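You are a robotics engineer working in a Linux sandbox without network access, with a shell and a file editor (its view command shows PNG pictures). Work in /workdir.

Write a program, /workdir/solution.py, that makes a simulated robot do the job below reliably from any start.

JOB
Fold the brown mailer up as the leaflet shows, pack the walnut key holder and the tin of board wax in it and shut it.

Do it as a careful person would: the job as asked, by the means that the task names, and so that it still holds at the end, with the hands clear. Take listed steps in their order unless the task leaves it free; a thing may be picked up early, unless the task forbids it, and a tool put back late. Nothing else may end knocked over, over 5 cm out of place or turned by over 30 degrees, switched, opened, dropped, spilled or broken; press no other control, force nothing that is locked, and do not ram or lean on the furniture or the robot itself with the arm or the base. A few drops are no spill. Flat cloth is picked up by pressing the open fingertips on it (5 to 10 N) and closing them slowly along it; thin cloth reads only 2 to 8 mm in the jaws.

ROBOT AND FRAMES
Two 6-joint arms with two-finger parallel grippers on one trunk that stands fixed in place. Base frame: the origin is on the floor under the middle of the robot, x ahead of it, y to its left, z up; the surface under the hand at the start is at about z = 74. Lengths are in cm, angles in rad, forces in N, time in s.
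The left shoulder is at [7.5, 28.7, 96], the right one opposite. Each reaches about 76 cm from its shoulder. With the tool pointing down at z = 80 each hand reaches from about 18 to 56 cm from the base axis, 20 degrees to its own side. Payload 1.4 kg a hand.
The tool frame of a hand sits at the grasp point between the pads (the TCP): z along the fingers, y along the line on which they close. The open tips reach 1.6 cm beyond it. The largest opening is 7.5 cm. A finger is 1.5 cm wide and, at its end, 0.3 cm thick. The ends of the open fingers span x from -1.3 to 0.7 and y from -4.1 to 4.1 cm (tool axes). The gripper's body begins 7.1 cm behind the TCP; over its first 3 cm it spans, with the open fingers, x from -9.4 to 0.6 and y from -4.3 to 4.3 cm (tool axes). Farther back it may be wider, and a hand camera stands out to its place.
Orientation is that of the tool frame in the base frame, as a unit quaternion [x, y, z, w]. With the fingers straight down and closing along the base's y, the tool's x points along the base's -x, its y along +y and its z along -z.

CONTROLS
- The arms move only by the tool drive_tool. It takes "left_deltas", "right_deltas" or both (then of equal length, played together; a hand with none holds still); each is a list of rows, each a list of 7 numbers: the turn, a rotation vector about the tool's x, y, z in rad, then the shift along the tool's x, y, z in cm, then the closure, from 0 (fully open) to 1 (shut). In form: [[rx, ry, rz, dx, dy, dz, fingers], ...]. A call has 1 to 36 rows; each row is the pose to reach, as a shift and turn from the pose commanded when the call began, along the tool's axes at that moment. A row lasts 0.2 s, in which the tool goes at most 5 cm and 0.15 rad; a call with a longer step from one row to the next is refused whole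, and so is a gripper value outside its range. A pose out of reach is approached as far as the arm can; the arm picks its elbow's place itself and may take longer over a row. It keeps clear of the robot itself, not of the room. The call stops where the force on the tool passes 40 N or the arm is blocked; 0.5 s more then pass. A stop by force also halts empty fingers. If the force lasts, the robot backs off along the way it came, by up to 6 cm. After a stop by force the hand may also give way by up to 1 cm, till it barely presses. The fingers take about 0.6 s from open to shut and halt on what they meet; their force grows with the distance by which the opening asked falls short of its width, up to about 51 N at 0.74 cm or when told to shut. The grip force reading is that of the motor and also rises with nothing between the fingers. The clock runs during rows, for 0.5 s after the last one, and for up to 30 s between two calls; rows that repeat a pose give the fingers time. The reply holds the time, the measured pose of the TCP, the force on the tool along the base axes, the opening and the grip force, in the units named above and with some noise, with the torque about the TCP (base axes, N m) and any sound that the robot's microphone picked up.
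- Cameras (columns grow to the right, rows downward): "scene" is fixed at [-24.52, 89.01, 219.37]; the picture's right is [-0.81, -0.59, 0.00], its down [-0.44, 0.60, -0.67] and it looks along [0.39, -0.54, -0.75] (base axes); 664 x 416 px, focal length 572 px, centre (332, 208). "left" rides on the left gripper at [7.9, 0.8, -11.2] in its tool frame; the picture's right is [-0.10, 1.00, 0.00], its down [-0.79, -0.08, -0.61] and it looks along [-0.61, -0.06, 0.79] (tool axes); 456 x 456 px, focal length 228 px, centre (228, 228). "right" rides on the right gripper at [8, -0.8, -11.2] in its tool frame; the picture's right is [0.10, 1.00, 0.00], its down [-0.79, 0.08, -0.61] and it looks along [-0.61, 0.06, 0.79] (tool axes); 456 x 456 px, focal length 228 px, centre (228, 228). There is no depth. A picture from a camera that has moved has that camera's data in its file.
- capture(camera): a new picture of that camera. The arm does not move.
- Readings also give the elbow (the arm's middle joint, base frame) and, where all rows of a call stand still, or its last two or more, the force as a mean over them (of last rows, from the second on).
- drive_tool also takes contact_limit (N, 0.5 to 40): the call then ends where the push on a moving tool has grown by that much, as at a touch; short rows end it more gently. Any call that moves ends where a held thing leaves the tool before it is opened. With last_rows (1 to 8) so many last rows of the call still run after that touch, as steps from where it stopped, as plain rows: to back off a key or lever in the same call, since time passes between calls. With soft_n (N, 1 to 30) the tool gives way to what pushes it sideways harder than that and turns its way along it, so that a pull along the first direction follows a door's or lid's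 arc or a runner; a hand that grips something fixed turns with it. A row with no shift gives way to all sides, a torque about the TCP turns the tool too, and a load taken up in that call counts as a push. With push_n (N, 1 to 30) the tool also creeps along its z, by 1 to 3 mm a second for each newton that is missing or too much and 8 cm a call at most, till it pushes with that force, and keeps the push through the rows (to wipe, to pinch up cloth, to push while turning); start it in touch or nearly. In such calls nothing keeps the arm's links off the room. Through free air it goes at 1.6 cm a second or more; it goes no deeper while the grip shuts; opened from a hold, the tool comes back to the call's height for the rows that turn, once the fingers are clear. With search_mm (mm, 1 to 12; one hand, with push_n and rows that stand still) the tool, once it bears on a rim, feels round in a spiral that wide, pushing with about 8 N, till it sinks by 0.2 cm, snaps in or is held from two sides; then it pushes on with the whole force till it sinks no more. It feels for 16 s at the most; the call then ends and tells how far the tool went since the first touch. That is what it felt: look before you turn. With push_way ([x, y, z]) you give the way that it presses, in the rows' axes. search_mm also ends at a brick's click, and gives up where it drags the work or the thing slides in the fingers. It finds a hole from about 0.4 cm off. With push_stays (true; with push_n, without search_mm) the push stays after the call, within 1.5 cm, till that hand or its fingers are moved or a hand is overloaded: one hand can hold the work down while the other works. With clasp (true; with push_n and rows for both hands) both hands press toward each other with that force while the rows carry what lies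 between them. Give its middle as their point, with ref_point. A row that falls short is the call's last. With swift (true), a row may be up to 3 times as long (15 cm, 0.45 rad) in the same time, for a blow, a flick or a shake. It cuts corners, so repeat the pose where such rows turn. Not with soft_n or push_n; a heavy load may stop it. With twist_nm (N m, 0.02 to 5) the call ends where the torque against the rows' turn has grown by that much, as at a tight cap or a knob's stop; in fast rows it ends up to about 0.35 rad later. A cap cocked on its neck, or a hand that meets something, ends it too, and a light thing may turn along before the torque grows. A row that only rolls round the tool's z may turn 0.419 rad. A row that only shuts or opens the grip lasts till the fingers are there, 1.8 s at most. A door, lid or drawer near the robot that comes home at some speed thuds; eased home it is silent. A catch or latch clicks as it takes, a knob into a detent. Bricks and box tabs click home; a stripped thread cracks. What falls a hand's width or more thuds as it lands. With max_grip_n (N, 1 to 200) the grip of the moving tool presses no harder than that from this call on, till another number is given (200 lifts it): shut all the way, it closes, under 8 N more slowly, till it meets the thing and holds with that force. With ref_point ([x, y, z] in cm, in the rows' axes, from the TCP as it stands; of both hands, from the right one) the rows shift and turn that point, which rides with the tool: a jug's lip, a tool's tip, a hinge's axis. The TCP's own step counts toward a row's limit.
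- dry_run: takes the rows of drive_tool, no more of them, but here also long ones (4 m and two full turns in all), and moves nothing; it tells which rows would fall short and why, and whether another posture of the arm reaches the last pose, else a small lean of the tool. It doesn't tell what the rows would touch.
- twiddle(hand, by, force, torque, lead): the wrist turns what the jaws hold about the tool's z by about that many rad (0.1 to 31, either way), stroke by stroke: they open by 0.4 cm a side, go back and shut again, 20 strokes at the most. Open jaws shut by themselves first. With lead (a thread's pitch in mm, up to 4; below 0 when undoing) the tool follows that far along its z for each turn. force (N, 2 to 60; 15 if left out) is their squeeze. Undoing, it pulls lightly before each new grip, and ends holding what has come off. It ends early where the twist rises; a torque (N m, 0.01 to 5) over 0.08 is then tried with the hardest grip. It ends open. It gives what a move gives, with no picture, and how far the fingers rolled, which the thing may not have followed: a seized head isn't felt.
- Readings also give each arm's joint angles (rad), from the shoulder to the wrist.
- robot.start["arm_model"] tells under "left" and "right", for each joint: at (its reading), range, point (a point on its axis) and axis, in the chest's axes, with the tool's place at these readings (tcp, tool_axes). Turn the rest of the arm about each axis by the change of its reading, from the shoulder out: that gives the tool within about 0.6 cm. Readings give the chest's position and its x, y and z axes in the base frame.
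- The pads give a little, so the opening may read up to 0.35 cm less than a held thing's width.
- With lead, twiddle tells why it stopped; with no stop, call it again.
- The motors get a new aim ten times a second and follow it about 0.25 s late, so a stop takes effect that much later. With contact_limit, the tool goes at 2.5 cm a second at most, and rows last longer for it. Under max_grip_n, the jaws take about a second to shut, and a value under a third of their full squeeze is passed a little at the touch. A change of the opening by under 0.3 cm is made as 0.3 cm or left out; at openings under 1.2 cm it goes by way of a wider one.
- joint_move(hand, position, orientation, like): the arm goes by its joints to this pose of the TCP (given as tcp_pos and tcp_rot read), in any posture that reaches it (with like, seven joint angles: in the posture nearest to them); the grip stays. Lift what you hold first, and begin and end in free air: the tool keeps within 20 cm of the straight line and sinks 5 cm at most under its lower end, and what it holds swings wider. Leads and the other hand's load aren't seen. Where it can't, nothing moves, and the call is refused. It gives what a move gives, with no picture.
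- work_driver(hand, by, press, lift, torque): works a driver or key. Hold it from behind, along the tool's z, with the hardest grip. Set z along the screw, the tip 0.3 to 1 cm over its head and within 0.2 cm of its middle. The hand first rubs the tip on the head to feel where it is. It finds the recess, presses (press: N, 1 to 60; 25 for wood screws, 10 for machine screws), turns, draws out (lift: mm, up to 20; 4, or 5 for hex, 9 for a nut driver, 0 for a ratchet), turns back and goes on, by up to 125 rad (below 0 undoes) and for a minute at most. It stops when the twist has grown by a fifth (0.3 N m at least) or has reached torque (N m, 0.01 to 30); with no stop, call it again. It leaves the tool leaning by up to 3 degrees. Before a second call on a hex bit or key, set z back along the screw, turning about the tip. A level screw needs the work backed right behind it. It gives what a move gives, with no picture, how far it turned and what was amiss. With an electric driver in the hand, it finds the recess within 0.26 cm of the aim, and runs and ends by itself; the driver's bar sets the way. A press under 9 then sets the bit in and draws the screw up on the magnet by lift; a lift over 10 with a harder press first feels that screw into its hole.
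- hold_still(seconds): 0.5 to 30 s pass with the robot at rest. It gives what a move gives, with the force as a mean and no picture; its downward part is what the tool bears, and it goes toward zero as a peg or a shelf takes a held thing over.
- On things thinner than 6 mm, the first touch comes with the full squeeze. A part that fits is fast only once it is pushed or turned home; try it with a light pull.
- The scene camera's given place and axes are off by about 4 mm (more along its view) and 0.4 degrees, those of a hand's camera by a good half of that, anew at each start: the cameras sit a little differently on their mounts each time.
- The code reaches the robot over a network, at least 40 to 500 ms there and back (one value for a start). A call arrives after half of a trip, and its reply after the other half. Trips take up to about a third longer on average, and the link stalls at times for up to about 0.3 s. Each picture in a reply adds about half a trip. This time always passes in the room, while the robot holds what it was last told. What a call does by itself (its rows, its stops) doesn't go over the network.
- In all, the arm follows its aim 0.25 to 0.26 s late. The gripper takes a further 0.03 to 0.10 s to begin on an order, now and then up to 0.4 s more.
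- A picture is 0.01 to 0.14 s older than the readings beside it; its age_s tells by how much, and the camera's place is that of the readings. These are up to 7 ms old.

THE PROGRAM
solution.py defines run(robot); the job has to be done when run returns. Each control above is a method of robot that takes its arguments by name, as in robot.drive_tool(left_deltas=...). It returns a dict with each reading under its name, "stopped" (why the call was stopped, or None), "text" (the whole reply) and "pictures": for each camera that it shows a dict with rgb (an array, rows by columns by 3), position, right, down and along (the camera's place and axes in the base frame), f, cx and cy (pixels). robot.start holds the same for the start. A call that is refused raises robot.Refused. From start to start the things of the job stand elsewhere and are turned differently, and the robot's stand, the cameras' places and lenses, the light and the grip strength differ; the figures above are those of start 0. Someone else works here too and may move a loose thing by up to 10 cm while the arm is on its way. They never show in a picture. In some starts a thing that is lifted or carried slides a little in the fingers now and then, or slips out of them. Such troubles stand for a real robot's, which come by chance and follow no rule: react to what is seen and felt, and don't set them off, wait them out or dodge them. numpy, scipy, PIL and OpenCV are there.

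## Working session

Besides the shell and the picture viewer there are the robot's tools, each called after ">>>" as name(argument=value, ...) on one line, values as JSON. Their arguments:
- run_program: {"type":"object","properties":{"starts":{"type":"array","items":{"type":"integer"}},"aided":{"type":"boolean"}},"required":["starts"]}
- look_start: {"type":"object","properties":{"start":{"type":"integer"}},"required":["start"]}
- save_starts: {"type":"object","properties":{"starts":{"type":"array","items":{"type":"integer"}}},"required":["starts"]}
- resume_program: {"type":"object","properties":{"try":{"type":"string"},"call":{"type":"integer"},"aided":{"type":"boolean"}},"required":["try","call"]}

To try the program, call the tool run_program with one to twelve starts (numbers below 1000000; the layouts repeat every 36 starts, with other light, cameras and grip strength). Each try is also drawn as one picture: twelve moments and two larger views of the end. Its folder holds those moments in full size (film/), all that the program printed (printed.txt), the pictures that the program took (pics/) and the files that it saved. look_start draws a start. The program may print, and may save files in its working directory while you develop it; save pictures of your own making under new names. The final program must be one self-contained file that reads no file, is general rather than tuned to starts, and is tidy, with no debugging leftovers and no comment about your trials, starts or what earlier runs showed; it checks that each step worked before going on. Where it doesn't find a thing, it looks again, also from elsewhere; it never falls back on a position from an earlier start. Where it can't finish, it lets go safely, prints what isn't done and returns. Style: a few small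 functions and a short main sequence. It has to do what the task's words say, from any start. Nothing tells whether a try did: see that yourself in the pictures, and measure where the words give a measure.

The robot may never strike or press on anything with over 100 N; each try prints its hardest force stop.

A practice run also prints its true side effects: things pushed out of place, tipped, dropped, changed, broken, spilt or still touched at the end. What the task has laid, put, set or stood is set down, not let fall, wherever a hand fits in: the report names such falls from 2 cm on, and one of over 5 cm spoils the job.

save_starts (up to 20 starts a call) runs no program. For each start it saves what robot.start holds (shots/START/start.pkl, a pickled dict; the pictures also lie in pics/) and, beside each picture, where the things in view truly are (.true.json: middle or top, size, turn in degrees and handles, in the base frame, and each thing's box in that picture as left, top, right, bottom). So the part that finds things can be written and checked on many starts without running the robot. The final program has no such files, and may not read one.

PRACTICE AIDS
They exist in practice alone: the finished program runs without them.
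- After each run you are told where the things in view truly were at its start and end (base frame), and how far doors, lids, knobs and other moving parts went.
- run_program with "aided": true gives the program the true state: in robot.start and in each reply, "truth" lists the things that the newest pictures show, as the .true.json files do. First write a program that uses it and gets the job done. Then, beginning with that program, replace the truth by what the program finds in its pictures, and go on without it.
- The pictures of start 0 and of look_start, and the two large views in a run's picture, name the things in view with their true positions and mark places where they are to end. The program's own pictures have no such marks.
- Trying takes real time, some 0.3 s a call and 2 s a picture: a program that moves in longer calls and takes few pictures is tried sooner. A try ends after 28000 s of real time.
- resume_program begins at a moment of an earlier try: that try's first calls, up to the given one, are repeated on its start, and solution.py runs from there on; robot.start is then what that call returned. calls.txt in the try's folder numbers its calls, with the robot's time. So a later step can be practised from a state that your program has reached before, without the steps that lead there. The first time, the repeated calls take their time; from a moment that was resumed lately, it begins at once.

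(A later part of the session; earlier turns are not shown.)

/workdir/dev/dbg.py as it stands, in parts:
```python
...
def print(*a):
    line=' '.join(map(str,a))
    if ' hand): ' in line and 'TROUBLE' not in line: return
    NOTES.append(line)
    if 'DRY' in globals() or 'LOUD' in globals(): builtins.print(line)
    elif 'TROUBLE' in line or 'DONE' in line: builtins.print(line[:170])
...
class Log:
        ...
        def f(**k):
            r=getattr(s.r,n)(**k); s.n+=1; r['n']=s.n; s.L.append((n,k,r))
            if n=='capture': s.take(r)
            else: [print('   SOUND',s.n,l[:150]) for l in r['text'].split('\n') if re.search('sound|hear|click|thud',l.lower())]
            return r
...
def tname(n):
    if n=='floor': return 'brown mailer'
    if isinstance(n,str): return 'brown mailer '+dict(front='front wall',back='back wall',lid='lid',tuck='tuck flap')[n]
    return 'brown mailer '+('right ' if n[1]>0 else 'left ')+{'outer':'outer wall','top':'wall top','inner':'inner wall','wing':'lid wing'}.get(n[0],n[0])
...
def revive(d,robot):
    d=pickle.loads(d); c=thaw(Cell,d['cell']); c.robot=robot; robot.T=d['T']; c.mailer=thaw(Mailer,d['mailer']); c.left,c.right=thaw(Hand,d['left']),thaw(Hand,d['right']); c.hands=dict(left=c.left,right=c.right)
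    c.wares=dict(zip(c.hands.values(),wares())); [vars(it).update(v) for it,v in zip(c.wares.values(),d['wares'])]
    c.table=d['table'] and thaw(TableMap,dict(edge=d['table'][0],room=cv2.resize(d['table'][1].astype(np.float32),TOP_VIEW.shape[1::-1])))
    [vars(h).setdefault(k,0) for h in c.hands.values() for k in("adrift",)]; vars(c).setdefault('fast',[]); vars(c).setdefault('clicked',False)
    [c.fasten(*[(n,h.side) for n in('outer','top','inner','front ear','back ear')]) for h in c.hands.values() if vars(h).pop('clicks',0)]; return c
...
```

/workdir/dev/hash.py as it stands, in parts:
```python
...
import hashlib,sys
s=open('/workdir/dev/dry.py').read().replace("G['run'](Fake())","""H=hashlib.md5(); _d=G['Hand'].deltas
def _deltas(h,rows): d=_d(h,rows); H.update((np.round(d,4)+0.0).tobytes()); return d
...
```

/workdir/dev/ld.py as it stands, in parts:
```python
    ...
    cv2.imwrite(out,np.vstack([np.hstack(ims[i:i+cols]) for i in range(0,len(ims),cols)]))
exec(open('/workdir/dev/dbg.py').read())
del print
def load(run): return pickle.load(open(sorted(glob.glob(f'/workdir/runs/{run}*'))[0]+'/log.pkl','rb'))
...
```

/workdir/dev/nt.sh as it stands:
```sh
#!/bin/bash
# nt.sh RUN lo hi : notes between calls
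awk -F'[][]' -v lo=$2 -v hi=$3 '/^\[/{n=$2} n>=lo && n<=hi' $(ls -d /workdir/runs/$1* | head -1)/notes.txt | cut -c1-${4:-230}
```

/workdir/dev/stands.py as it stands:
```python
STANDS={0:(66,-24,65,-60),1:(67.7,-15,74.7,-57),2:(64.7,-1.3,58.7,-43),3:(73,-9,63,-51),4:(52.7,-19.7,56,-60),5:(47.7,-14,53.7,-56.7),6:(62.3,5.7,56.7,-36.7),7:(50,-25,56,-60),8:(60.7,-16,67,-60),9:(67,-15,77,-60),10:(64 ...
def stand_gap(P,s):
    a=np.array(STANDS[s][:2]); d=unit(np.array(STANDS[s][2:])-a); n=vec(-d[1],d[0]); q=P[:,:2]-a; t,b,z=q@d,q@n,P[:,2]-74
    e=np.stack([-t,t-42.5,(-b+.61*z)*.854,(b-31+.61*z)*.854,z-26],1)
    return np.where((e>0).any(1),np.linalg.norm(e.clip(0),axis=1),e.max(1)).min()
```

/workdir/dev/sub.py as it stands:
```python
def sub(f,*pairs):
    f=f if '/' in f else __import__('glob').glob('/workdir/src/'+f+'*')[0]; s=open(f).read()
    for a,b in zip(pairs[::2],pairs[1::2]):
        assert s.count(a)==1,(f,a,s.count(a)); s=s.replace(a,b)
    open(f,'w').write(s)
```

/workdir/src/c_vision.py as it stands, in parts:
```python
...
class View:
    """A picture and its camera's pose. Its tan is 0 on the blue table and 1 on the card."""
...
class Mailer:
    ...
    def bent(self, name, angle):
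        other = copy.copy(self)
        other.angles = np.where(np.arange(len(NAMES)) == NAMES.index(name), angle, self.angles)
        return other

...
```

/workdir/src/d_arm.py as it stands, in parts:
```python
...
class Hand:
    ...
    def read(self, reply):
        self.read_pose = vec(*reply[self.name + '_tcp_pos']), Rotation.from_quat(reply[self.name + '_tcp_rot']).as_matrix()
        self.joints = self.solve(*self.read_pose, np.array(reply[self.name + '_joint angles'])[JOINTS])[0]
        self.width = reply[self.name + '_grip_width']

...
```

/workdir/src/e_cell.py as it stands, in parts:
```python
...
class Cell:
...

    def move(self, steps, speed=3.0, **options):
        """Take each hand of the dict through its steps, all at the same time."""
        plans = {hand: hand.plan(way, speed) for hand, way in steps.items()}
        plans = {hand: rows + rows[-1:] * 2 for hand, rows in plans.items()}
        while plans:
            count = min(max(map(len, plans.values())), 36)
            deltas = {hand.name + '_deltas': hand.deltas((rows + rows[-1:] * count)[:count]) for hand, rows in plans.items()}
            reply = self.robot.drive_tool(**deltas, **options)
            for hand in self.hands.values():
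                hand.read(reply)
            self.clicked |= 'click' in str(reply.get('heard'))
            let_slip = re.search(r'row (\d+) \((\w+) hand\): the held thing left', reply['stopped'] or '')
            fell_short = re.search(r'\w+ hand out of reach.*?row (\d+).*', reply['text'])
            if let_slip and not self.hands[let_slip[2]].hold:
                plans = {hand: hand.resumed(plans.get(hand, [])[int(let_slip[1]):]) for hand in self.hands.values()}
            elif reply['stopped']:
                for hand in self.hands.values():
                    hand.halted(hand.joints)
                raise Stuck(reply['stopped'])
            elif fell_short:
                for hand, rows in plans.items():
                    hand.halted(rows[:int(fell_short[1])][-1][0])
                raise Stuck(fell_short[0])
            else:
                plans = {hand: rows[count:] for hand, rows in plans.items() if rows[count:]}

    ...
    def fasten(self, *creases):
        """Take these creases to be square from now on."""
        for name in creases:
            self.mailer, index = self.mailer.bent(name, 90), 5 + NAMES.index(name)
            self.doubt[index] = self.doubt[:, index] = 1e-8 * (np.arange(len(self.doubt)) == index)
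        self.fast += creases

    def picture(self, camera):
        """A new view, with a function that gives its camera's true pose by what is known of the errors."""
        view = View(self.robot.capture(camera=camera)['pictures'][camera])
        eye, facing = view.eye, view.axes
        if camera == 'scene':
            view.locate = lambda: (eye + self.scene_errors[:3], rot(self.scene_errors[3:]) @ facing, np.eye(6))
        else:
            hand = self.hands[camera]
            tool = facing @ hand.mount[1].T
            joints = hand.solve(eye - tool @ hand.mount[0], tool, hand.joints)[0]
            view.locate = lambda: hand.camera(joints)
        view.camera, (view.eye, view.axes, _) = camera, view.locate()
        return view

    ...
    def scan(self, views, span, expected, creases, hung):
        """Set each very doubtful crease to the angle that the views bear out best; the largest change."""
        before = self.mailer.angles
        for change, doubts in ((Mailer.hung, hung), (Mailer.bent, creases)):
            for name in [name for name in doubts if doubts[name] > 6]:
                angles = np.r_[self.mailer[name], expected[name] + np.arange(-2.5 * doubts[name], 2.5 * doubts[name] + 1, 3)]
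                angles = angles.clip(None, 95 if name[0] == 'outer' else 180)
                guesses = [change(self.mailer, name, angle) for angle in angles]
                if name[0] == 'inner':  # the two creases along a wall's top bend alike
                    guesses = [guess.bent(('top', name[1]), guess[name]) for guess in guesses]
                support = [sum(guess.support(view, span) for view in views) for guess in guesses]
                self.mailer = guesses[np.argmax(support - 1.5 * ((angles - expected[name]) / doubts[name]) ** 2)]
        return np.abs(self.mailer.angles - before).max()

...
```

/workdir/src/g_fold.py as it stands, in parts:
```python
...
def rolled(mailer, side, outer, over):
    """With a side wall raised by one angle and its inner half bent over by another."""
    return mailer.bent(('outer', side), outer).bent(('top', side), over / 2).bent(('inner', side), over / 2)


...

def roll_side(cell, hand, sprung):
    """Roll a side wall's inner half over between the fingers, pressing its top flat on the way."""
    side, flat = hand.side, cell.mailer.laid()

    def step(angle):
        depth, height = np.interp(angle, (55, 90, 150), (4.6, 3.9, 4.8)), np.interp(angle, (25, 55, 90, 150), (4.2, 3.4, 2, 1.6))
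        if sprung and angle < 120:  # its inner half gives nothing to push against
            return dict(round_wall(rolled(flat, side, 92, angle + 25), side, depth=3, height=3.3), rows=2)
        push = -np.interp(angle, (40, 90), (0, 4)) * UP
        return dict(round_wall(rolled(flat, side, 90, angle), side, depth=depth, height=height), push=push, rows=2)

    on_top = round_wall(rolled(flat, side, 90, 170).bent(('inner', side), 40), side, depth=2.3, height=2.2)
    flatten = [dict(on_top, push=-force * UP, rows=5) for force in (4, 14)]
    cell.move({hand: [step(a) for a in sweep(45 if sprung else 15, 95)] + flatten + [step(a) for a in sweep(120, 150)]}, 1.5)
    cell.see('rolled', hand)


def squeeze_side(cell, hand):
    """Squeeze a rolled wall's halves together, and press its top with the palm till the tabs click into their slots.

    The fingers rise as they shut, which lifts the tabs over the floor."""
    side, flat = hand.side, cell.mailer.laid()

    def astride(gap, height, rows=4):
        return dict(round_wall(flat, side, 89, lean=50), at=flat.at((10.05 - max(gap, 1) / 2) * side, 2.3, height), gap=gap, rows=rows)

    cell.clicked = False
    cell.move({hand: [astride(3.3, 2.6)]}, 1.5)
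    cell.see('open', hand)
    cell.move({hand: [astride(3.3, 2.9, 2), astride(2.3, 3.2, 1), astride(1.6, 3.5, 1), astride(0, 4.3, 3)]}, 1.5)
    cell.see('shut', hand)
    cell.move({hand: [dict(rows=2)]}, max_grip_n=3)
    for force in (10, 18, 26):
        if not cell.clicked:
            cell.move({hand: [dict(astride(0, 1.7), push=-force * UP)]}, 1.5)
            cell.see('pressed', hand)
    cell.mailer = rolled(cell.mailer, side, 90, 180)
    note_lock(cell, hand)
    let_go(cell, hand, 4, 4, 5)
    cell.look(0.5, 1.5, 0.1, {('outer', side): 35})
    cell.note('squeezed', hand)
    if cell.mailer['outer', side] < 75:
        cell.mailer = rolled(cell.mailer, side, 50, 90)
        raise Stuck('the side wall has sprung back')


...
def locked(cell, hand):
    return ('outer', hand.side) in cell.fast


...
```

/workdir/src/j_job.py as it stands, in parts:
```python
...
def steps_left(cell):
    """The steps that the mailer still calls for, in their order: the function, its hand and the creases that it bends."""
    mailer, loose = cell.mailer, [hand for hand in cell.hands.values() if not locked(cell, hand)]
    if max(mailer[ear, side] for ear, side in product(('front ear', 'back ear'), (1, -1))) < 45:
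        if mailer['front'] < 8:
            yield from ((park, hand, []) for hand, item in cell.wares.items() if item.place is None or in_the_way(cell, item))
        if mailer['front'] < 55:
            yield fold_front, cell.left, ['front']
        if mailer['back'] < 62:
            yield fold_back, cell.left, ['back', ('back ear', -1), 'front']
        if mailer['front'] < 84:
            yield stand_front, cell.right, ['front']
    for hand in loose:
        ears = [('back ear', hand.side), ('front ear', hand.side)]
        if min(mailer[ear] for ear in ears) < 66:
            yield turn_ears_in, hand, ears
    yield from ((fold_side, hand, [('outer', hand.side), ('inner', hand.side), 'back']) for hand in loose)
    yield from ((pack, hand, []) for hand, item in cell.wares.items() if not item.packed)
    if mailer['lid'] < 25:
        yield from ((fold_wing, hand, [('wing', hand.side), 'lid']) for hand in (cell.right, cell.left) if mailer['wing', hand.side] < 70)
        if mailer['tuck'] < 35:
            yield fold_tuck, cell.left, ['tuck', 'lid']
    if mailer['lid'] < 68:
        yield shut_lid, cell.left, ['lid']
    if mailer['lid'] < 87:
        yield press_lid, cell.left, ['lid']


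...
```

```bash
cd /workdir && for r in runs/116_* runs/113_* ; do echo $r; grep -E "== (stand_front|turn_ears)" $r/notes.txt | sed 's/:.*q\[/ [/' | cut -c1-150; done; dev/nt.sh 116_start62 120 250 200; cat dev/lg.py; sed -n 1,12p dev/rp.py
```

```text
runs/116_start62
[146] == stand_front_r [477  76] back=76/78 Rfe=-31/-31 Rbe=-9/-24 Lfe=-19/-31
[184] == turn_ears_in_l [499  54] back=61/62 Rfe=-31/-31 Lbe=84/84
[227] == turn_ears_in_r [471  34] back=63/62 Rbe=82/86 Lbe=84/83
runs/116_start63
[156] == stand_front_r [478  48] back=76/79 Rfe=-31/-32 Rbe=-6/-25 Lfe=-21/-32
[194] == turn_ears_in_l [489  38] front=85/86 back=60/61 Rfe=-31/-32 Lbe=83/84
[236] == turn_ears_in_r [462  33] back=64/64 Lbe=83/84
runs/113_start14
[183] == stand_front_r [530  20] front=94/95 back=77/78 Rfe=-40/-42 Rbe=-11/0 Lfe=-41/-42
[216] == turn_ears_in_l [503  22] front=84/86 back=65/65 Rfe=-40/-42 Lfe=83/84 Lbe=86/85
[254] == turn_ears_in_r [475  22] back=63/63 Rfe=77/81 Lfe=83/84 Lbe=85/85
runs/113_start18
[159] == stand_front_r [542  24] back=77/79 Rfe=-36/-37 Rbe=-9/0 Lfe=-36/-37
[191] == turn_ears_in_l [532  20] back=63/64 Rfe=-35/-37 Lfe=82/82 Lbe=85/85
[229] == turn_ears_in_r [493   5] back=63/63 Rfe=78/82 Lfe=82/82 Lbe=84/85
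runs/113_start19
[160] == stand_front_r [455  29] back=78/80 Rfe=-38/-35 Lfe=-31/-35
[193] == turn_ears_in_l [514   8] back=65/65 Rfe=-37/-35 Lfe=79/83 Lbe=85/84
[247] == turn_ears_in_r [509   3] front=85/86 back=55/56 Rbe=97/96 Lfe=80/83 Lbe=85/84
runs/113_start20
[146] == stand_front_r [541  25] back=78/79 Rfe=-37/-37 Rbe=-10/0 Lfe=-36/-37
[184] == turn_ears_in_l [509  29] front=86/86 back=63/63 Rfe=-37/-37
[222] == turn_ears_in_r [466   7] back=63/64 Rfe=79/82
runs/113_start22
[146] == stand_front_r [519  15] back=83/84 Rfe=-35/-37 Rbe=-11/-28 Lfe=-39/-37
[179] == turn_ears_in_l [520  15] back=66/67 Rfe=-35/-37 Lfe=77/83
[212] == turn_ears_in_r [468   4] back=67/68 Rfe=84/84 Rbe=81/81 Lfe=77/83
runs/113_start23
[160] == stand_front_r [538  43] front=94/95 back=76/77 Rfe=-40/-41 Rbe=-10/-26 Lfe=-40/-41
[193] == turn_ears_in_l [509  26] back=63/64 Rfe=-40/-41 Lfe=82/82 Lbe=84/83
[235] == turn_ears_in_r [468   8] back=65/65 Rbe=84/83 Lfe=82/82 Lbe=83/83
runs/113_start24
[173] == stand_front_r [492  53] back=82/83 Rfe=-32/-34 Rbe=-11/1 Lfe=-23/-34
[212] == turn_ears_in_l [525  36] back=66/67 Rfe=-31/-34
[245] == turn_ears_in_r [488  19] back=67/67 Rfe=80/82 Rbe=78/82 Lbe=86/86
runs/113_start25
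[160] == stand_front_r [540  58] back=77/79 Rfe=-34/-36 Rbe=-11/-28 Lfe=-35/-36
[193] == turn_ears_in_l [513  55] front=86/86 back=62/62 Rfe=-33/-36 Lfe=87/86
[226] == turn_ears_in_r [470  29] back=65/65 Rbe=78/82 Lfe=87/86
[122] back: [39.1  2.9  0.6] -77 t2 true [39.3  2.8  0.5] -77 t3 q[207  58] front=60/62 back=146/147 Rbe=1/-24 Lbe=-28/-24 Lw=0/-9 | tip [-12.8   3.9   3.1] F [ 2.  4. -9.] w 0.28
[130] == fold_back_l: [40.   7.4  0.1] -86 t1 true [40.2  7.7  0.1] -86 t0 q[487  59] front=61/62 back=76/147 Rbe=-5/-24
[141] rest: [40.2  7.6  0.4] -86 t1 true [40.2  7.7  0.1] -86 t0 q[411  92] back=78/78 Rfe=-32/-31 Rbe=-8/-24 Lfe=-16/-31
[146] == stand_front_r: [40.2  7.6  0.1] -86 t0 true [40.2  7.7  0.1] -86 t0 q[477  76] back=76/78 Rfe=-31/-31 Rbe=-9/-24 Lfe=-19/-31
[163] rest: [40.6  7.9  0.2] -90 t0 true [40.8  7.9  0.1] -90 t0 q[281  50] back=68/66 Rfe=-31/-31 Lfe=-19/-31 Lbe=66/72
[168] rest: [40.6  7.9  0.2] -90 t0 true [40.7  7.8  0.1] -90 t0 q[231  74] back=65/62 Rfe=-31/-31 Lfe=-19/-31 Lbe=84/84
[173] rest: [40.6  8.   0.2] -90 t0 true [40.7  7.8  0.1] -90 t0 q[288  45] back=65/62 Rfe=-31/-31 Lfe=75/79 Lbe=84/84
[178] rest: [40.6  7.9  0.2] -90 t0 true [40.7  7.8  0.1] -90 t0 q[277  50] back=65/62 Rfe=-31/-31 Lbe=84/84
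[184] == turn_ears_in_l: [40.7  7.8  0.2] -90 t0 true [40.9  8.   0.2] -90 t0 q[499  54] back=61/62 Rfe=-31/-31 Lbe=84/84
[201] rest: [40.6  7.7  0.2] -105 t0 true [40.7  7.7  0.2] -105 t0 q[225  29] back=61/62 Rfe=-31/-31 Rbe=74/78 Lbe=84/84
[206] rest: [40.6  7.7  0.2] -105 t0 true [40.7  7.7  0.2] -105 t0 q[163  40] back=65/62 Rfe=-31/-31 Lbe=83/84
[216] rest: [41.5  7.8  0.2] -91 t0 true [41.7  7.8  0.2] -91 t0 q[234  14] back=64/62 Rfe=70/80 Rbe=83/86 Lbe=83/83
[221] rest: [41.5  7.8  0.2] -91 t0 true [41.6  7.8  0.2] -91 t0 q[241  21] back=64/62 Rbe=83/86 Lbe=83/83
[227] == turn_ears_in_r: [41.4  7.7  0.2] -90 t0 true [41.6  7.8  0.1] -90 t0 q[471  34] back=63/62 Rbe=82/86 Lbe=84/83
[242] tilted: [41.8  7.8  1.7] -91 t9 true [41.9  7.9  1.6] -92 t9 q[136   3] Lbe=84/83
[246] raised: [41.7  8.1  0.3] -91 t0 true [42.   8.   0.2] -92 t0 q[129   5] Lbe=84/84 | tip [-20.4  -1.2   3.7] F [ 2.  0. -0.] w 0.0
# python3 dev/lg.py RUN lo hi : readings by call
exec(open('/workdir/dev/ld.py').read())
L=load(sys.argv[1]); lo,hi=int(sys.argv[2]),int(sys.argv[3])
for n,k,r in L[1:]:
    if r and lo<=r['n']<=hi and n!='capture':
        for h in('left','right'):
            if h+'_deltas' in k: print(r['n'],h[0],len(k[h+'_deltas']),np.array(r[h+'_tcp_pos']),'F',np.array(r[h+'_wrist_force']),'w',r[h+'_grip_width'],r[h+'_grip_force'],(r['stopped'] or '')[:40],[l for l in r['text'].split('\n') if 'sound' in l.lower() or 'hear' in l.lower()])
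# replay logged fits through the current look(): rp.py RUN lo hi
exec(open('/workdir/dev/ld.py').read())
d=sorted(glob.glob(f'/workdir/runs/{sys.argv[1]}*'))[0]; lo,hi=map(int,sys.argv[2:4])
P={r['n']:r for n,k,r in load(sys.argv[1])[1:] if n=='capture'}
for f in pickle.load(open(d+'/fits.pkl','rb')):
    if lo<=f['n']<=hi:
        V=[]
        for n,cam,eye,ax in f['views']:
            v=View(P[n]['pictures'][cam]); v.eye,v.axes=eye,ax; V.append(v)
        m=thaw(Mailer,f['after']); t=f['T']['brown mailer']; t0=time.time()
        s=m.sought(V,4,18,1) if 'seek' in sys.argv else m
        print(f['n'],[m.agreement(v).astype(int).tolist() for v in V],m.place[:2],round(m.yaw),'true',t['centre'][:2],t['yaw'],'sought',s.place[:2],round(s.yaw),'%.1f'%(time.time()-t0))
```

```bash
cd /workdir && for r in runs/1{0[5-9],1[0-6]}_*; do [ -f $r/notes.txt ] && { echo -n "${r#runs/}: "; awk '/SOUND/{printf "%s(%s) ", $2, (/click/?"C":(/thud/?"T":"?"))} /stood|squeezed|== fold_side|== shut/{gsub(/[][]/,"",$1); printf "%s%s ", $1, ($2=="=="?"|":($2=="stood:"?"s":"q"))}' $r/notes.txt; echo; }; done; grep -h SOUND runs/1[01]*/notes.txt | cut -d' ' -f6- | sort | uniq -c | sort -rn | head
```

```text
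105_start33: 457| 
106_start10: 255s 260(C) 263q 272| 294s 300(C) 303q 314| 484| 
106_start13: 242s 247(C) 255| 277s 283(C) 286q 297| 464| 
106_start2: 237s 242(C) 250| 274s 284q 300| 318s 329q 336| 361s 375| 400s 411q 418| 
106_start26: 268s 278q 293| 311s 324| 356s 361(C) 364q 373| 410s 421q 428| 452s 462q 469| 494s 504q 511| 536s 546q 553| 
106_start33: 225s 230(C) 238| 260s 265(C) 268q 277| 463| 
106_start6: 235s 240(C) 243q 252| 274s 285q 291| 306s 311(C) 314q 327| 499| 
107_start26: 272s 281(C) 286q 295| 317s 327(C) 332q 343| 
108_start0: 248s 259q 265| 296s 301(C) 304q 313| 335s 340(C) 343q 352| 543| 
108_start2: 239s 244(C) 247q 256| 278s 284(C) 287q 298| 476| 
108_start3: 274s 279(C) 283q 292| 315s 320(C) 323q 332| 523| 
108_start4: 265s 271(C) 274q 284| 306s 317q 332| 347s 352(C) 355q 364| 531| 
108_start7: 
108_start8: 238s 243(C) 246q 255| 276s 281(C) 284q 293| 477| 
109_start11: 283s 288(C) 291q 300| 322s 327(C) 330q 339| 509| 
109_start12: 269s 274(C) 277q 286| 308s 313(C) 316q 325| 496| 
109_start14: 
109_start15: 222s 233q 239| 255s 260(C) 263q 272| 294s 299(C) 302q 311| 496| 
109_start16: 254s 259(C) 262q 271| 293s 303q 309| 323s 328(C) 331q 340| 518| 
109_start17: 249s 260q 266| 296s 301(C) 304q 313| 335s 346q 352| 367s 372(C) 375q 384| 566| 
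109_start43: 259s 264(C) 267q 276| 298s 304(C) 307q 318| 532| 
109_start9: 258s 269q 275| 307s 318q 324| 349s 360q 366| 383s 388(C) 391q 400| 436s 441(C) 444q 453| 623| 
110_start17: 249s 261(C) 266q 275| 310s 322(C) 327q 336| 
111_start9: 256s 267| 297s 309(C) 315q 324| 346s 361(C) 366q 377| 
112_start9: 256s 269(C) 274q 285| 
113_start14: 278s 285(C) 288q 297| 333s 340(C) 343q 352| 521| 
113_start18: 254s 262(C) 265q 276| 298s 305(C) 308q 319| 487| 
113_start19: 272s 279(C) 282q 291| 316s 323(C) 326q 337| 505| 
113_start20: 247s 254(C) 257q 268| 290s 297(C) 300q 309| 490| 
113_start22: 237s 244(C) 247q 258| 280s 287(C) 290q 301| 470| 
113_start23: 260s 267(C) 270q 279| 300s 307(C) 310q 319| 486| 
113_start24: 58(T) 268s 275(C) 278q 287| 310s 317(C) 320q 329| 499| 
113_start25: 251s 258(C) 261q 270| 292s 299(C) 302q 311| 480| 
116_start62: 251s 258(C) 261q 272| 294s 301(C) 304q 313| 491| 
116_start63: 260s 267(C) 270q 279| 301s 308(C) 311q 320| 491| 517| 
     62 heard: click, click
      1 heard: thud
```

```bash
cd /workdir && awk '$1>265 && $1<380' runs/115_start63/calls.txt | awk '{printf "%s:%s%s ", $1, int($2), substr($4,1,1)}'; echo; ls runs/115_start63/pics/*.png | sed 's/.*\///; s/.png//' | awk -F_ '$1>290' | tr '\n' ' '; cat runs/115_start63/printed.txt | cut -c1-150
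```

```text
266:589c 267:593d 268:597d 269:600d 270:602d 271:605d 272:608d 273:613d 274:614j 275:615j 276:615c 277:616c 278:622d 279:622c 280:623c 281:625d 282:627d 283:629d 284:630c 285:630c 286:632d 287:633c 288:633c 289:639d 290:641d 291:641c 292:642c 293:646d 294:648d 295:648c 296:649c 297:654d 298:655c 299:655c 300:657d 301:665d 302:667d 303:670d 304:673d 305:675d 306:677d 307:678d 308:682d 309:685d 310:689d 311:691j 312:692j 313:692c 314:693c 315:700d 316:701c 317:701c 318:704d 319:706d 320:706c 321:707c 322:709d 323:711d 324:711c 325:712c 326:715d 327:718d 328:723d 329:723c 330:724c 331:726d 332:728d 333:729c 334:729c 335:731d 336:732c 337:732c 338:738d 339:740d 340:740c 341:741c 342:743d 343:751d 344:754d 345:757d 346:759d 347:761d 348:763d 349:765d 350:769d 351:769c 352:770c 353:775d 354:779d 355:782d 356:784d 357:789d 358:791d 359:793d 360:798d 361:801d 362:802d 363:806d 364:809d 365:813d 366:813c 367:814c 368:822d 369:822c 370:823c 371:825d 372:827d 373:829d 374:829c 375:830c 376:832d 377:832c 378:833c 379:838d 
292_left 293_right 294_scene 304_left 305_right 316_left 317_right 319_left 320_right 325_left 326_right 328_left 329_right 332_left 333_right 336_left 337_right 339_left 340_right 355_left 356_right 358_left 360_right 363_left 364_right 367_left 368_right 372_left 373_right 376_left 377_right 379_left 380_right 384_left 385_right 395_left 396_right 411_left 412_right 415_left 416_right 420_left 421_right 423_left 424_right 427_left 428_right 439_left 440_right 455_left 456_right 458_left 459_right 463_left 464_right 466_left 467_right 470_left 471_right 482_left 483_right 498_left 499_right 501_left 502_right fold side (right hand): stopped in row 6 (right hand): the force on the tool passed its limit at 40 N (the readings are from after the stop); the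 comm
fold side (right hand): the tabs do not click home
fold side (right hand): the tabs do not click home
fold side (right hand): the tabs do not click home
Not done, as fold side (right hand) fails. Left to do: fold side (right hand), pack (left hand), pack (right hand), fold wing (right hand), fold wing 
```

```bash
cd /workdir && cat src/i_lid.py; cat dev/sub.py; grep -n "clicked\|note_lock\|locked(" src/*.py dev/dry.py dev/dbg.py | cut -c1-170; sed -n 1,30p dev/se.py | cut -c1-220
```

```text
# ---- Shutting the lid

def from_above(cell, hold):
    """A hold on the open lid, made steeper where that leans back out of the arm's reach."""
    return *hold[:2], turn((1, 0, 0), max(-0.7 * cell.mailer['lid'] - 2, 0)) @ hold[2]


def fold_wing(cell, hand):
    """Push a wing round with one finger while the other goes behind the lid, and squeeze the two together."""
    holder = cell.other(hand)
    bring(cell, holder, cell.mailer.laid(min(cell.bench[0], 40.5 + cell.mailer['lid'] / 6), 2, -90 - 20 * hand.side), 1.5)
    take(cell, holder, from_above(cell, face_grip('lid', holder.side, 4.5, 21.8, -130, 90)), 5.5)
    lean = cell.mailer['lid']
    carry(cell, between(cell.mailer, cell.mailer.bent('lid', max(lean, 0))), 4)
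    cell.look(1, 3, 0.2, {'lid': 5})
    cell.note('clamped', holder)
    side, wing, start = hand.side, ('wing', hand.side), cell.mailer

    def step(angle):
        azimuth, state = np.interp(angle, (90, 180), (38, 0)), start.bent(wing, angle)
        touch, gap = state.on(wing, 12.7 * side, 19.2, -CARD / 2), np.interp(angle, (30, 90, 180), (3, 6, 0.6))
        if angle >= 90:
            gap = 8.3 * np.cos(np.radians(angle / 2))
        across = state.way(*bearing(azimuth - 90) * (side, 1, 1))
        return dict(at=touch - across * gap / 2, tool=slanted(state, side, azimuth, 50), point=TIP, gap=gap, rows=2)

    approach(cell, hand, step(-30), 3, 6)
    cell.move({hand: [step(a) for a in sweep(-30, 175)] + [dict(gap=0, rows=3)]}, 1.5)
    caught = 1.5 * CARD < hand.width < 4 * CARD
    cell.move({hand: [step(a) for a in sweep(175, 90, 20)] + [dict(gap=7.5, rows=2), backed(dict(step(90), gap=7.5), 9)]}, 1.5)
    if not caught:
        raise Stuck(f'the {hand.name} hand missed the wing')
    cell.mailer = start.bent(wing, rest_angle(cell, 178))
    stand_by(cell, hand)
    carry(cell, [cell.mailer.bent('lid', lean)])
    let_go(cell, holder, back=10)


def fold_tuck(cell, hand, most=112):
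    """Grip the tuck and bend it, with the lid leaning back so that the hand needn't go low."""
    hold_front(cell, cell.right, 140)
    bear_down(cell, cell.benched(-85, y=MIDDLE))
    take(cell, hand, from_above(cell, face_grip('tuck', hand.side, 1.5, 26, -130, 90)), 5)
    start, rest = cell.mailer, rest_angle(cell, most)
    bent = start.bent('tuck', most).bent('lid', -17)
    carry(cell, between(start, bent))
    cell.see('bent', hand)
    carry(cell, between(bent, start.bent('tuck', rest).bent('lid', 0)))
    let_go(cell, hand)
    stand_by(cell, hand)
    bear_down(cell, cell.benched(-102, y=9))


def round_tuck(state, side, panel, pitch, gap=7.5):
    """The step that sets one finger on the tuck or on the lid, the other lying a gap away across their crease."""
    across, out = state.way(0, np.cos(np.radians(pitch)), np.sin(np.radians(pitch))), state.way(side, 0, 0)
    tool = axes(side * np.cross(across, out) - 0.6 * out, out)
    at, finger = (state.on('tuck', -side, 26.9, -0.3), -1) if panel == 'tuck' else (state.on('lid', -side, 21.2, -CARD / 2), 1)
    return dict(at=at, tool=tool, point=TIP + vec(0.5, finger * np.sign(across @ tool[:, 1]) * gap / 2, 0), gap=gap, rows=2)


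def lower_lid(cell, hand):
    """Press down on the tuck till the lid is half shut, with the wings going in."""
    start = cell.mailer.bent('tuck', min(cell.mailer['tuck'], rest_angle(cell, 120)))
    pressed = start.bent('tuck', start['tuck'] + 10)
    states = [start.bent('tuck', start['tuck'] - 15)] + [pressed.bent('lid', a) for a in sweep(start['lid'] - 8, 48)]
    steps = [round_tuck(state, hand.side, 'tuck', np.interp(state['lid'], (0, 50), (8, 0))) for state in states]
    cell.move({hand: [swing(hand, backed(steps[0], 4), 7.5)] + steps}, 1.5, max_grip_n=200)
    cell.mailer = states[-1]
    cell.look(1, 3, creases={'lid': 8, 'tuck': 8})


def stop_behind(cell, hand):
    """Set the shut fingers against the back wall, so that the box can't slide away."""
    pose = dict(at=cell.mailer.at(2.5 * hand.side, 6.7, 3.5), tool=slanted(cell.mailer, hand.side, 8, 42, 80), point=TIP)
    approach(cell, hand, dict(pose, at=pose['at'] + cell.mailer.way(0, 1.5, 0)), 0, 10)
    cell.move({hand: [pose]}, 1)


def tuck_in(cell, hand):
    """Bend the tuck between the fingers till it points behind the front wall, and take the lid down with it."""
    stop, rest = cell.other(hand), cell.mailer['tuck'] - 10

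    def step(state, stiffness):
        half = state['tuck'] / 2
        pose = round_tuck(state, hand.side, 'tuck', state['lid'] + half - 92, 0.5 + 6.6 * np.cos(np.radians(half)))
        return dict(pose, push=stiffness * (state['tuck'] - rest) * state.frame('tuck')[0][:, 2])

    def bend(lid, tuck, stiffness):
        states = between(cell.mailer, cell.mailer.bent('lid', lid).bent('tuck', tuck))
        cell.move({hand: [step(state, stiffness) for state in states],
                   stop: [dict(push=cell.mailer.way(0, (rest - tuck) / 30, 0), rows=2 * len(states))]}, 1.5)
        cell.mailer = states[-1]
        cell.see('bend', hand)

    stiffness = 0.055  # N per degree
    bend(46, 85, stiffness)
    for lid in (48, 52, 52):
        bend(lid, 116, stiffness)
        cell.look(1, 4, creases={'lid': 10, 'tuck': 15})
        cell.note('bent', hand)
        if cell.mailer['lid'] < 32:
            raise Stuck('the finger has slipped off the tuck')
        if lid > 50 and cell.mailer['tuck'] > 108:
            break
        stiffness += max(108 - cell.mailer['tuck'], 0) / 1000
    bend(70, 114, 0.7 * stiffness)


def shut_lid(cell, hand):
    """Bring the lid down with the tuck behind the front wall. Only then does it stay shut when let go."""
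    stop = cell.other(hand)
    if cell.mailer['lid'] < 25:
        bring(cell, stop, cell.benched(-102, y=9), 2.5)
    lower_lid(cell, hand)
    cell.note('lowered', hand)
    stop_behind(cell, stop)
    tuck_in(cell, hand)
    start, behind = cell.mailer, stop.aimed()[0] + cell.mailer.way(0, 2, 0)
    cell.move({hand: [dict(round_tuck(start.bent('lid', 76), hand.side, 'lid', 30, 4.5), push=-2 * UP, rows=6)],
               stop: [dict(rows=6), dict(at=behind), dict(at=behind + start.way(10 * stop.side, 0, 7))]}, 1.5)
    stand_by(cell, stop)
    cell.mailer = start.bent('lid', 66).bent('tuck', 103)
    cell.look(1, 3, creases={'lid': 18})
    cell.note('held', hand)
    if cell.mailer['lid'] < 45:
        raise Stuck('the finger has slipped off the tuck')
    states = [cell.mailer.bent('lid', a) for a in sweep(76, 90, 5)]
    cell.move({hand: [dict(round_tuck(state, hand.side, 'lid', 26, 4.5), push=-2 * UP) for state in states]}, 1.5)
    cell.move({hand: [dict(push=-force * UP, rows=4) for force in (5, 10)]})
    cell.move({hand: [dict(rows=3), dict(at=hand.aimed()[0] + 1.5 * UP, rows=5), dict(at=hand.aimed()[0] + 8 * UP)]})
    stand_by(cell, hand)
    cell.mailer = cell.mailer.bent('lid', 74)
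    cell.look(1, 3, creases={'lid': 14})
    if cell.mailer['lid'] < 68:
        cell.mailer = cell.mailer.bent('tuck', 50)
        raise Stuck('the tuck has not gone in')


def press_lid(cell, hand):
    """Press a nearly shut lid home."""
    pose = dict(at=cell.mailer.at(0, -3.5, 6.45), tool=slanted(cell.mailer, hand.side, 0, 30), point=TIP)
    approach(cell, hand, above(pose, 3), 0, 5)
    cell.move({hand: [dict(pose, push=-force * UP, rows=5) for force in (2, 8, 14)]}, 0.7)
    cell.move({hand: [dict(rows=3), dict(at=pose['at'] + 8 * UP)]})
def sub(f,*pairs):
    f=f if '/' in f else __import__('glob').glob('/workdir/src/'+f+'*')[0]; s=open(f).read()
    for a,b in zip(pairs[::2],pairs[1::2]):
        assert s.count(a)==1,(f,a,s.count(a)); s=s.replace(a,b)
    open(f,'w').write(s)
src/e_cell.py:18:        self.clicked = False
src/e_cell.py:40:            self.clicked |= 'click' in str(reply.get('heard'))
src/g_fold.py:342:    cell.clicked = False
src/g_fold.py:349:        if not cell.clicked:
src/g_fold.py:353:    note_lock(cell, hand)
src/g_fold.py:363:    """Press on the top of a rolled wall till its tabs have clicked home."""
src/g_fold.py:369:        note_lock(cell, hand)
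src/g_fold.py:370:        if locked(cell, hand):
src/g_fold.py:375:def note_lock(cell, hand):
src/g_fold.py:376:    if cell.clicked:
src/g_fold.py:380:def locked(cell, hand):
src/g_fold.py:387:    first = not locked(cell, holder)
src/h_pack.py:16:    if locked(cell, hand):
src/h_pack.py:91:    spot = cell.table.nearest_free((max(x, 34), MIDDLE - 30 * hand.side) if locked(cell, hand) else (x, y), 2 + item.size[0] / 2)
src/j_job.py:65:    mailer, loose = cell.mailer, [hand for hand in cell.hands.values() if not locked(cell, hand)]
dev/dry.py:34:        c.clicked|=any(f.name=='seat_side' for f in st); h.cq=plans[h][-1][2]; h.joints=h.aim-(h.true_joints(h.aim)-h.aim); h.sent_joints=h.joints; h.width=
dev/dbg.py:73:    [vars(h).setdefault(k,0) for h in c.hands.values() for k in("adrift",)]; vars(c).setdefault('fast',[]); vars(c).setdefault('clicked',False)
# se.py RUN : replay the first search
exec(open('/workdir/dev/ld.py').read())
L=load(sys.argv[1]); R=Replay(L); c=Cell(R); R.n=0; views=[]
for i,cam in R.walk(c):
    views.append(_pic(c,cam)); views[-1].n=i
    if len(views)==3: break
for v in views[:2]: c.find_fingertips(v)
for some in [views]+[[v] for v in views]:
    t=time.time(); m=c.mailer.laid(42,6,0).sought(some,26,180,2); m2=m.sought(some,2,6,1); b=c.belief(); c.mailer=m2
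    q=c.match(views,2.5,5,.05,{},{}); print([v.camera for v in some],m.place,m.yaw,m2.place,m2.yaw,'->',c.mailer.place,c.mailer.yaw,round(q,2),round(time.time()-t)); c.believe(b)
t=R.T.get('brown mailer')
if t:
    c.mailer=Mailer(*t['centre'][:2],t['yaw']); print([c.mailer.agreement(v) for v in views]); sheet([draw(c.mailer,v) for v in views],3); q=c.match(views,2.5,5,.05,{},{}); print('from truth',c.mailer.place,c.mailer.yaw,
```

```bash
cd /workdir && cat > dev/ear.py <<'E'
# wide ear scans on logged looks
exec(open('/workdir/dev/ld.py').read())
class NoPic(Exception): pass
class R:
    def __init__(s,P,n): s.P,s.n=P,n
    def capture(s,camera):
        s.n+=1
        if s.n not in s.P or camera not in s.P[s.n]['pictures']: raise NoPic
        return s.P[s.n]
D=float(sys.argv[1])
for d in sorted(sum((glob.glob(f'/workdir/runs/{r}*') for r in sys.argv[2:]),[])):
    P={r['n']:r for n,k,r in pickle.load(open(d+'/log.pkl','rb'))[1:] if n=='capture'}
    LK=pickle.load(open(d+'/looks.pkl','rb')); out=[]
    for i,(n,s,a,k,f1,f2) in enumerate(LK):
        cre=a[3] if len(a)>3 else k.get('creases',{})
        ears=[e for e in cre if e[0] in('front ear','back ear')]
        if f1=='withdraw' and list(cre)[-1]=='front' and not ears: ears=[('front ear',1),('front ear',-1)]; tag='S'
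        elif f1=='withdraw' and len(ears)==2: tag='W'
        elif f1=='push_over' and f2=='turn_ears_in': tag='p'
        else: continue
        T={}
        for m in (n+1,n+2): T.update({t['name']:t for t in P[m].get('truth',[])})
        for false in (False,True) if tag!='p' else (False,):
            c=revive(s,R(P,n)); TT={**c.robot.T,**T}; c.robot.n=n
            if tag=='S' and c.mailer['back']<50: continue
            E=ears
            if false:
                E=[e for e in [('front ear',1),('front ear',-1)] if TT[tname(e)]['now']<0]
                if not E: continue
                for e in E: c.mailer=c.mailer.bent(e,80)
            cr={**cre,**dict.fromkeys(E,D)}
            try: _look(c,*a[:3],creases=cr) if len(a)>2 else _look(c,*a,creases=cr)
            except (NoPic,Stuck) as x: out.append(f'{tag}{n}:{type(x).__name__}'); continue
            out.append(f"{tag}{'!'*false}{n}:"+','.join(f"{c.mailer[e]:.0f}/{TT[tname(e)]['now']:.0f}"+('' if tname(e) in T else '?')+('<<<' if abs(c.mailer[e]-TT[tname(e)]['now'])>14 and tname(e) in T else '') for e in E))
    print(d.split('/')[-1],' '.join(out),flush=True)
E
(timeout 500 python3 dev/ear.py 55 116_ 113_start1 > /tmp/e1.txt 2>&1 & timeout 500 python3 dev/ear.py 55 113_start2 > /tmp/e2.txt 2>&1; wait); cat /tmp/e1.txt /tmp/e2.txt
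```

```text
113_start14 S181:-41/-42,-41/-42 S!181:-41/-42,-41/-42 p198:69/73 p203:85/85 p208:78/84 W214:86/85,180/84<<< W!214:-40/-42 p231:76/82 p236:89/89 p246:80/81 W252:90/89,179/81<<<
113_start18 S157:-37/-37,-36/-37 S!157:-37/-37,-37/-37 p173:66/73 p178:84/85 p183:80/82 W189:86/85,180/82<<< W!189:-36/-37 p206:73/77 p211:53/87<<< p221:77/82 W227:87/86,180/82<<<
113_start19 S158:-34/-35,-36/-35 S!158:-34/-35,-36/-35 p175:75/75 p180:80/84 p185:81/83 W191:84/84,180/83<<< W!191:-30/-35 p208:22/24 p214:56/81<<< p219:57/91<<< p224:95/96 p234:73/79 p239:92/87 W245:98/96,177/87<<<
116_start62 S144:-29/-31,-30/-31 S!144:-29/-31,-30/-31 p161:65/72 p166:84/84 p171:72/79 p176:92/88 W182:85/84,181/88<<< W!182:-29/-31 p199:74/78 p204:84/86 p214:70/80 p219:90/88 W225:82/86,179/88<<<
116_start63 S154:-31/-32,-34/-32 S!154:-31/-32,-31/-32 p171:72/73 p176:83/84 p181:76/80 p186:95/88 W192:84/84,178/88<<< W!192:-34/-32 p208:74/78 p213:87/87 p223:75/80 p228:91/89 W234:89/87,180/89<<<
113_start20 S144:-36/-37,-36/-37 S!144:-36/-37,-36/-37 p161:68/74 p166:88/88 p171:74/80 p176:90/88 W182:87/88,180/88<<< W!182:-35/-37 p199:75/80 p204:86/88 p214:79/82 W220:86/88,180/82<<<
113_start22 S144:-40/-37,-41/-37 S!144:-36/-37,-37/-37 p161:68/75 p166:85/86 p171:77/83 W177:87/86,174/83<<< W!177:-34/-37 p194:77/81 p204:80/84 W210:80/81,176/84<<<
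113_start23 S158:-41/-41,-40/-41 S!158:-41/-41,-40/-41 p175:68/74 p180:79/83 p185:81/82 W191:84/83,180/82<<< W!191:-40/-41 p207:25/24 p212:84/83 p222:73/82 p227:90/89 W233:84/83,180/89<<<
113_start24 S171:-32/-34,-34/-34 S!171:-32/-34,-36/-34 p188:68/74 p193:85/86 p199:77/84 p204:95/91 W210:87/86,177/91<<< W!210:-31/-34 p227:79/82 p237:76/82 W243:83/82,179/82<<<
113_start25 S158:-34/-36,-36/-36 S!158:-34/-36,-36/-36 p175:77/79 p180:89/90 p185:79/86 W191:90/90,88/86 W!191:-33/-36 p208:78/82 p218:84/86 W224:82/82,180/86<<<
```

```bash
cd /workdir && python3 - <<'E'
exec(open('dev/sub.py').read())
sub('e_',
"""                angles = angles.clip(None, 95 if name[0] == 'outer' else 180)
""",
"""                angles = angles.clip(None, 95 if name[0] == 'outer' else 180)
                if name[0] == 'front ear':  # it may stand outward, whatever was done to it
                    angles = np.r_[angles, -70:0:3]
""",
"np.argmax(support - 1.5 * ((angles - expected[name]) / doubts[name]) ** 2)]",
"np.argmax(support - np.minimum(1.5 * ((angles - expected[name]) / doubts[name]) ** 2, 10))]",
"""        self.clicked = False
        self.fast = []  # the creases that the locked side walls hold square
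""",
"""        self.closing = []  # the creases that the next click of tabs will lock
        self.fast = []  # the creases that the locked side walls hold square
""",
"""            reply = self.robot.drive_tool(**deltas, **options)
""",
"""            reply = self.listen(self.robot.drive_tool(**deltas, **options))
""",
"""            self.clicked |= 'click' in str(reply.get('heard'))
""", "",
"""    def move(self, steps, speed=3.0, **options):
""",
"""    def listen(self, reply):
        \"\"\"Note from any reply whether the tabs of a side wall have clicked home.\"\"\"
        if 'click' in str(reply.get('heard')):
            self.fasten(*self.closing)
        return reply

    def move(self, steps, speed=3.0, **options):
""",
"""        hand.read(reply)
        hand.adrift = False
""",
"""        hand.read(self.listen(reply))
        hand.adrift = False
""",
"View(self.robot.capture(camera=camera)['pictures'][camera])", "View(self.listen(self.robot.capture(camera=camera))['pictures'][camera])")
sub('g_',
"""    cell.clicked = False
""", "",
"        if not cell.clicked:\n", "        if not locked(cell, hand):\n",
"""    cell.mailer = rolled(cell.mailer, side, 90, 180)
    note_lock(cell, hand)
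""", """    cell.mailer = rolled(cell.mailer, side, 90, 180)
""",
"""        note_lock(cell, hand)
        if locked""", "        if locked",
"""def note_lock(cell, hand):
    if cell.clicked:
        cell.fasten(*[(name, hand.side) for name in ('outer', 'top', 'inner', 'front ear', 'back ear')])


""", "",
"""    roll_side(cell, hand, sprung)
""",
"""    cell.closing = [(name, hand.side) for name in ('outer', 'top', 'inner', 'front ear', 'back ear')]
    roll_side(cell, hand, sprung)
""")
sub('j_', "yield stand_front, cell.right, ['front']", "yield stand_front, cell.right, ['front', ('front ear', 1), ('front ear', -1)]")
sub('/workdir/dev/dry.py', "c.clicked|=any(f.name=='seat_side' for f in st);", "any(f.name=='seat_side' for f in st) and c.fasten(*c.closing);")
sub('/workdir/dev/dbg.py', "vars(c).setdefault('clicked',False)", "vars(c).setdefault('closing',[])")
E
grep -n "heard" -r src dev/*.py | cut -c1-160; python3 - <<'E'
import pickle
L=pickle.load(open('/workdir/runs/116_start62/log.pkl','rb'))
for n,k,r in L:
    if r and r.get('heard'): print(n,r['heard'],list(r))
print([list(r) for n,k,r in L if n=='capture'][0])
E
(timeout 500 python3 dev/ear.py 7 116_ 113_start1 109_start1[1256] > /tmp/e1.txt 2>&1 & timeout 500 python3 dev/ear.py 7 113_start2 109_start17 109_start43 109_start9 > /tmp/e2.txt 2>&1; wait); cat /tmp/e1.txt /tmp/e2.txt | sed 's/ p[0-9]*:[^ ]*//g'
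```

```text
src/e_cell.py:32:        if 'click' in str(reply.get('heard')):
dev/roll.py:11:                nxt=[(rr['n']-r['n']) for nn,kk,rr in L[max(i-2,0):i+14] if 'click' in str(rr.get('heard'))]
dev/sq.py:9:                if h+'_deltas' in kk and rr[h+'_grip_width']<3.7: w.append(f"{rr[h+'_grip_width']:.2f}"+('*' if 'click' in str(rr.get('heard')) else
dev/tabs.py:9:            if n=='drive_tool' and 'click' in str(r.get('heard')): out.append(f"CLICK{r['n']}")
drive_tool click, click ['stopped', 'text', 't', 'left_tcp_pos', 'left_tcp_rot', 'left_wrist_force', 'left_mean force', 'left_ft_torque', 'left_grip_width', 'left_grip_force', 'left_joint angles', 'left_elbow', 'right_tcp_pos', 'right_tcp_rot', 'right_wrist_force', 'right_mean force', 'right_ft_torque', 'right_grip_width', 'right_grip_force', 'right_joint angles', 'right_elbow', "left joints allow a turn about the tool's z of", 'chest position', 'chest axes', 'heard', 'truth', 'pictures', 'n']
drive_tool click, click ['stopped', 'text', 't', 'left_tcp_pos', 'left_tcp_rot', 'left_wrist_force', 'left_mean force', 'left_ft_torque', 'left_grip_width', 'left_grip_force', 'left_joint angles', 'left_elbow', 'right_tcp_pos', 'right_tcp_rot', 'right_wrist_force', 'right_mean force', 'right_ft_torque', 'right_grip_width', 'right_grip_force', 'right_joint angles', 'right_elbow', "right joints allow a turn about the tool's z of", 'chest position', 'chest axes', 'heard', 'truth', 'pictures', 'n']
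['stopped', 'text', 'taken', 'truth', 'pictures', 'n']
109_start11 S181:-42/-42,-40/-42 S!181:-42/-42,-40/-42 W214:87/86,84/84 W!214:-41/-42 W256:87/90,79/83
109_start12 S167:-36/-38,-36/-38 S!167:-36/-38,-36/-38 W199:85/87,80/82 W!199:-37/-38 W242:86/88,89/89
109_start15 S136:-33/-35,-33/-35 S!136:-33/-35,-34/-35 W164:75/80,86/86 W!164:-33/-35 W196:81/82,81/86
109_start16 S156:-43/-43,-43/-43 S!156:-43/-43,-43/-43 W194:85/84,90/89 W!194:-41/-42 W227:74/80,79/83
113_start14 S181:-41/-42,-41/-42 S!181:-41/-42,-41/-42 W214:86/85,83/84 W!214:-40/-42 W252:90/89,77/81
113_start18 S157:-37/-37,-36/-37 S!157:-36/-37,-37/-37 W189:85/85,82/82 W!189:-36/-37 W227:87/86,78/82
113_start19 S158:-34/-35,-37/-35 S!158:-34/-35,-36/-35 W191:85/84,79/83 W!191:-34/-35 W245:97/96,89/87
116_start62 S144:-29/-31,-30/-31 S!144:-29/-31,-30/-31 W182:84/84,90/88 W!182:-29/-31 W225:82/86,87/88
116_start63 S154:-28/-32,-28/-32 S!154:-31/-32,-31/-32 W192:83/84,89/88 W!192:-30/-32 W234:88/87,90/89
109_start17 S161:-34/-37,-36/-37 S!161:-34/-37,-36/-37 W189:84/83,88/88 W!189:-34/-37 W222:83/86,82/88
109_start43 S152:-40/-39,-38/-39 S!152:-40/-39,-39/-39 W185:87/86,84/84 W!185:-37/-39 W233:93/96,78/80
109_start9 S146:-32/-34,-36/-34 S!146:-32/-34,-36/-34 S160:-37/-37,-40/-37 S!160:-36/-37,-38/-37 W193:76/75,87/89 W!193:-35/-37 W230:86/90,81/82
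113_start20 S144:-36/-37,-36/-37 S!144:-36/-37,-36/-37 W182:87/88,87/88 W!182:-35/-37 W220:86/88,79/82
113_start22 S144:-40/-37,-41/-37 S!144:-40/-37,-40/-37 W177:87/86,77/83 W!177:-34/-37 W210:81/81,84/84
113_start23 S158:-41/-41,-40/-41 S!158:-41/-41,-40/-41 W191:84/83,82/82 W!191:-40/-41 W233:84/83,90/89
113_start24 S171:-32/-34,-32/-34 S!171:-32/-34,-33/-34 W210:87/86,93/91 W!210:-31/-34 W243:78/82,80/82
113_start25 S158:-34/-36,-36/-36 S!158:-34/-36,-36/-36 W191:92/90,87/86 W!191:-33/-36 W224:78/82,83/86
```

```bash
cd /workdir && cat /tmp/e1.txt /tmp/e2.txt | tr ' ' '\n' | grep -c '^p'; cat /tmp/e1.txt /tmp/e2.txt | tr ' ' '\n' | grep '<<<\|NoPic\|Stuck'; cat dev/all.sh; timeout 500 dev/all.sh 0 3 7 2>&1 | tail -12 | cut -c1-200
```

```text
109
p198:45/77<<<
p208:48/84<<<
p250:48/83<<<
p193:50/82<<<
p216:47/78<<<
p231:47/83<<<
p153:44/80<<<
p158:57/86<<<
p180:43/82<<<
p190:51/86<<<
p173:45/75<<<
p183:48/82<<<
p211:43/80<<<
p221:51/83<<<
p208:48/84<<<
p231:43/82<<<
p246:48/81<<<
p183:53/82<<<
p206:44/77<<<
p221:52/82<<<
p185:57/83<<<
p208:43/24<<<
p234:49/79<<<
p199:44/78<<<
p214:46/80<<<
p181:65/80<<<
p208:59/78<<<
p223:52/80<<<
p178:45/83<<<
p183:56/88<<<
p206:43/86<<<
p216:47/88<<<
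p179:52/84<<<
p227:52/80<<<
p177:55/75<<<
p182:58/82<<<
p209:44/82<<<
p224:46/82<<<
p161:44/74<<<
p171:51/80<<<
p199:43/80<<<
p214:52/82<<<
p171:52/83<<<
p194:43/81<<<
p204:47/84<<<
p185:53/82<<<
p222:52/82<<<
p199:57/84<<<
p227:43/82<<<
p237:52/82<<<
p175:44/79<<<
p185:48/86<<<
p208:46/82<<<
p218:51/86<<<
#!/bin/bash
cd /workdir; for b in "$@"; do echo $b; done | xargs -P2 -I{} sh -c 'python3 dev/dry.py {} > /tmp/d_{}.txt 2>&1'
for b in "$@"; do echo "$b $(grep '^edge' /tmp/d_$b.txt) $(grep -o '== park_.' /tmp/d_$b.txt | cut -c9 | tr -d '\n') | $(grep '!!' /tmp/d_$b.txt | python3 -c "
import sys,re
W={}
for l in sys.stdin:
    st='/'.join(re.findall(r' (\w+):\d+',l)[:2])
    for k,v in re.findall(r'(arms|. body|. stand|. table) (-?[\d.]+)',l): W[st+':'+k]=min(W.get(st+':'+k,9),float(v))
print(', '.join(f'{k} {v}' for k,v in W.items() if v<(.7 if 'stand' in k[-6:] else -.35)))")"; grep 'TROUBLE\|Error' /tmp/d_$b.txt | head -1 | cut -c1-190; done
0 edge 22 bench [40.  8.] l | 
AttributeError: 'Cell' object has no attribute 'closing'
3 edge 22 bench [40.  8.] lr | 
AttributeError: 'Cell' object has no attribute 'closing'
7 edge 17 bench [40.  8.] l | 
AttributeError: 'Cell' object has no attribute 'closing'
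```

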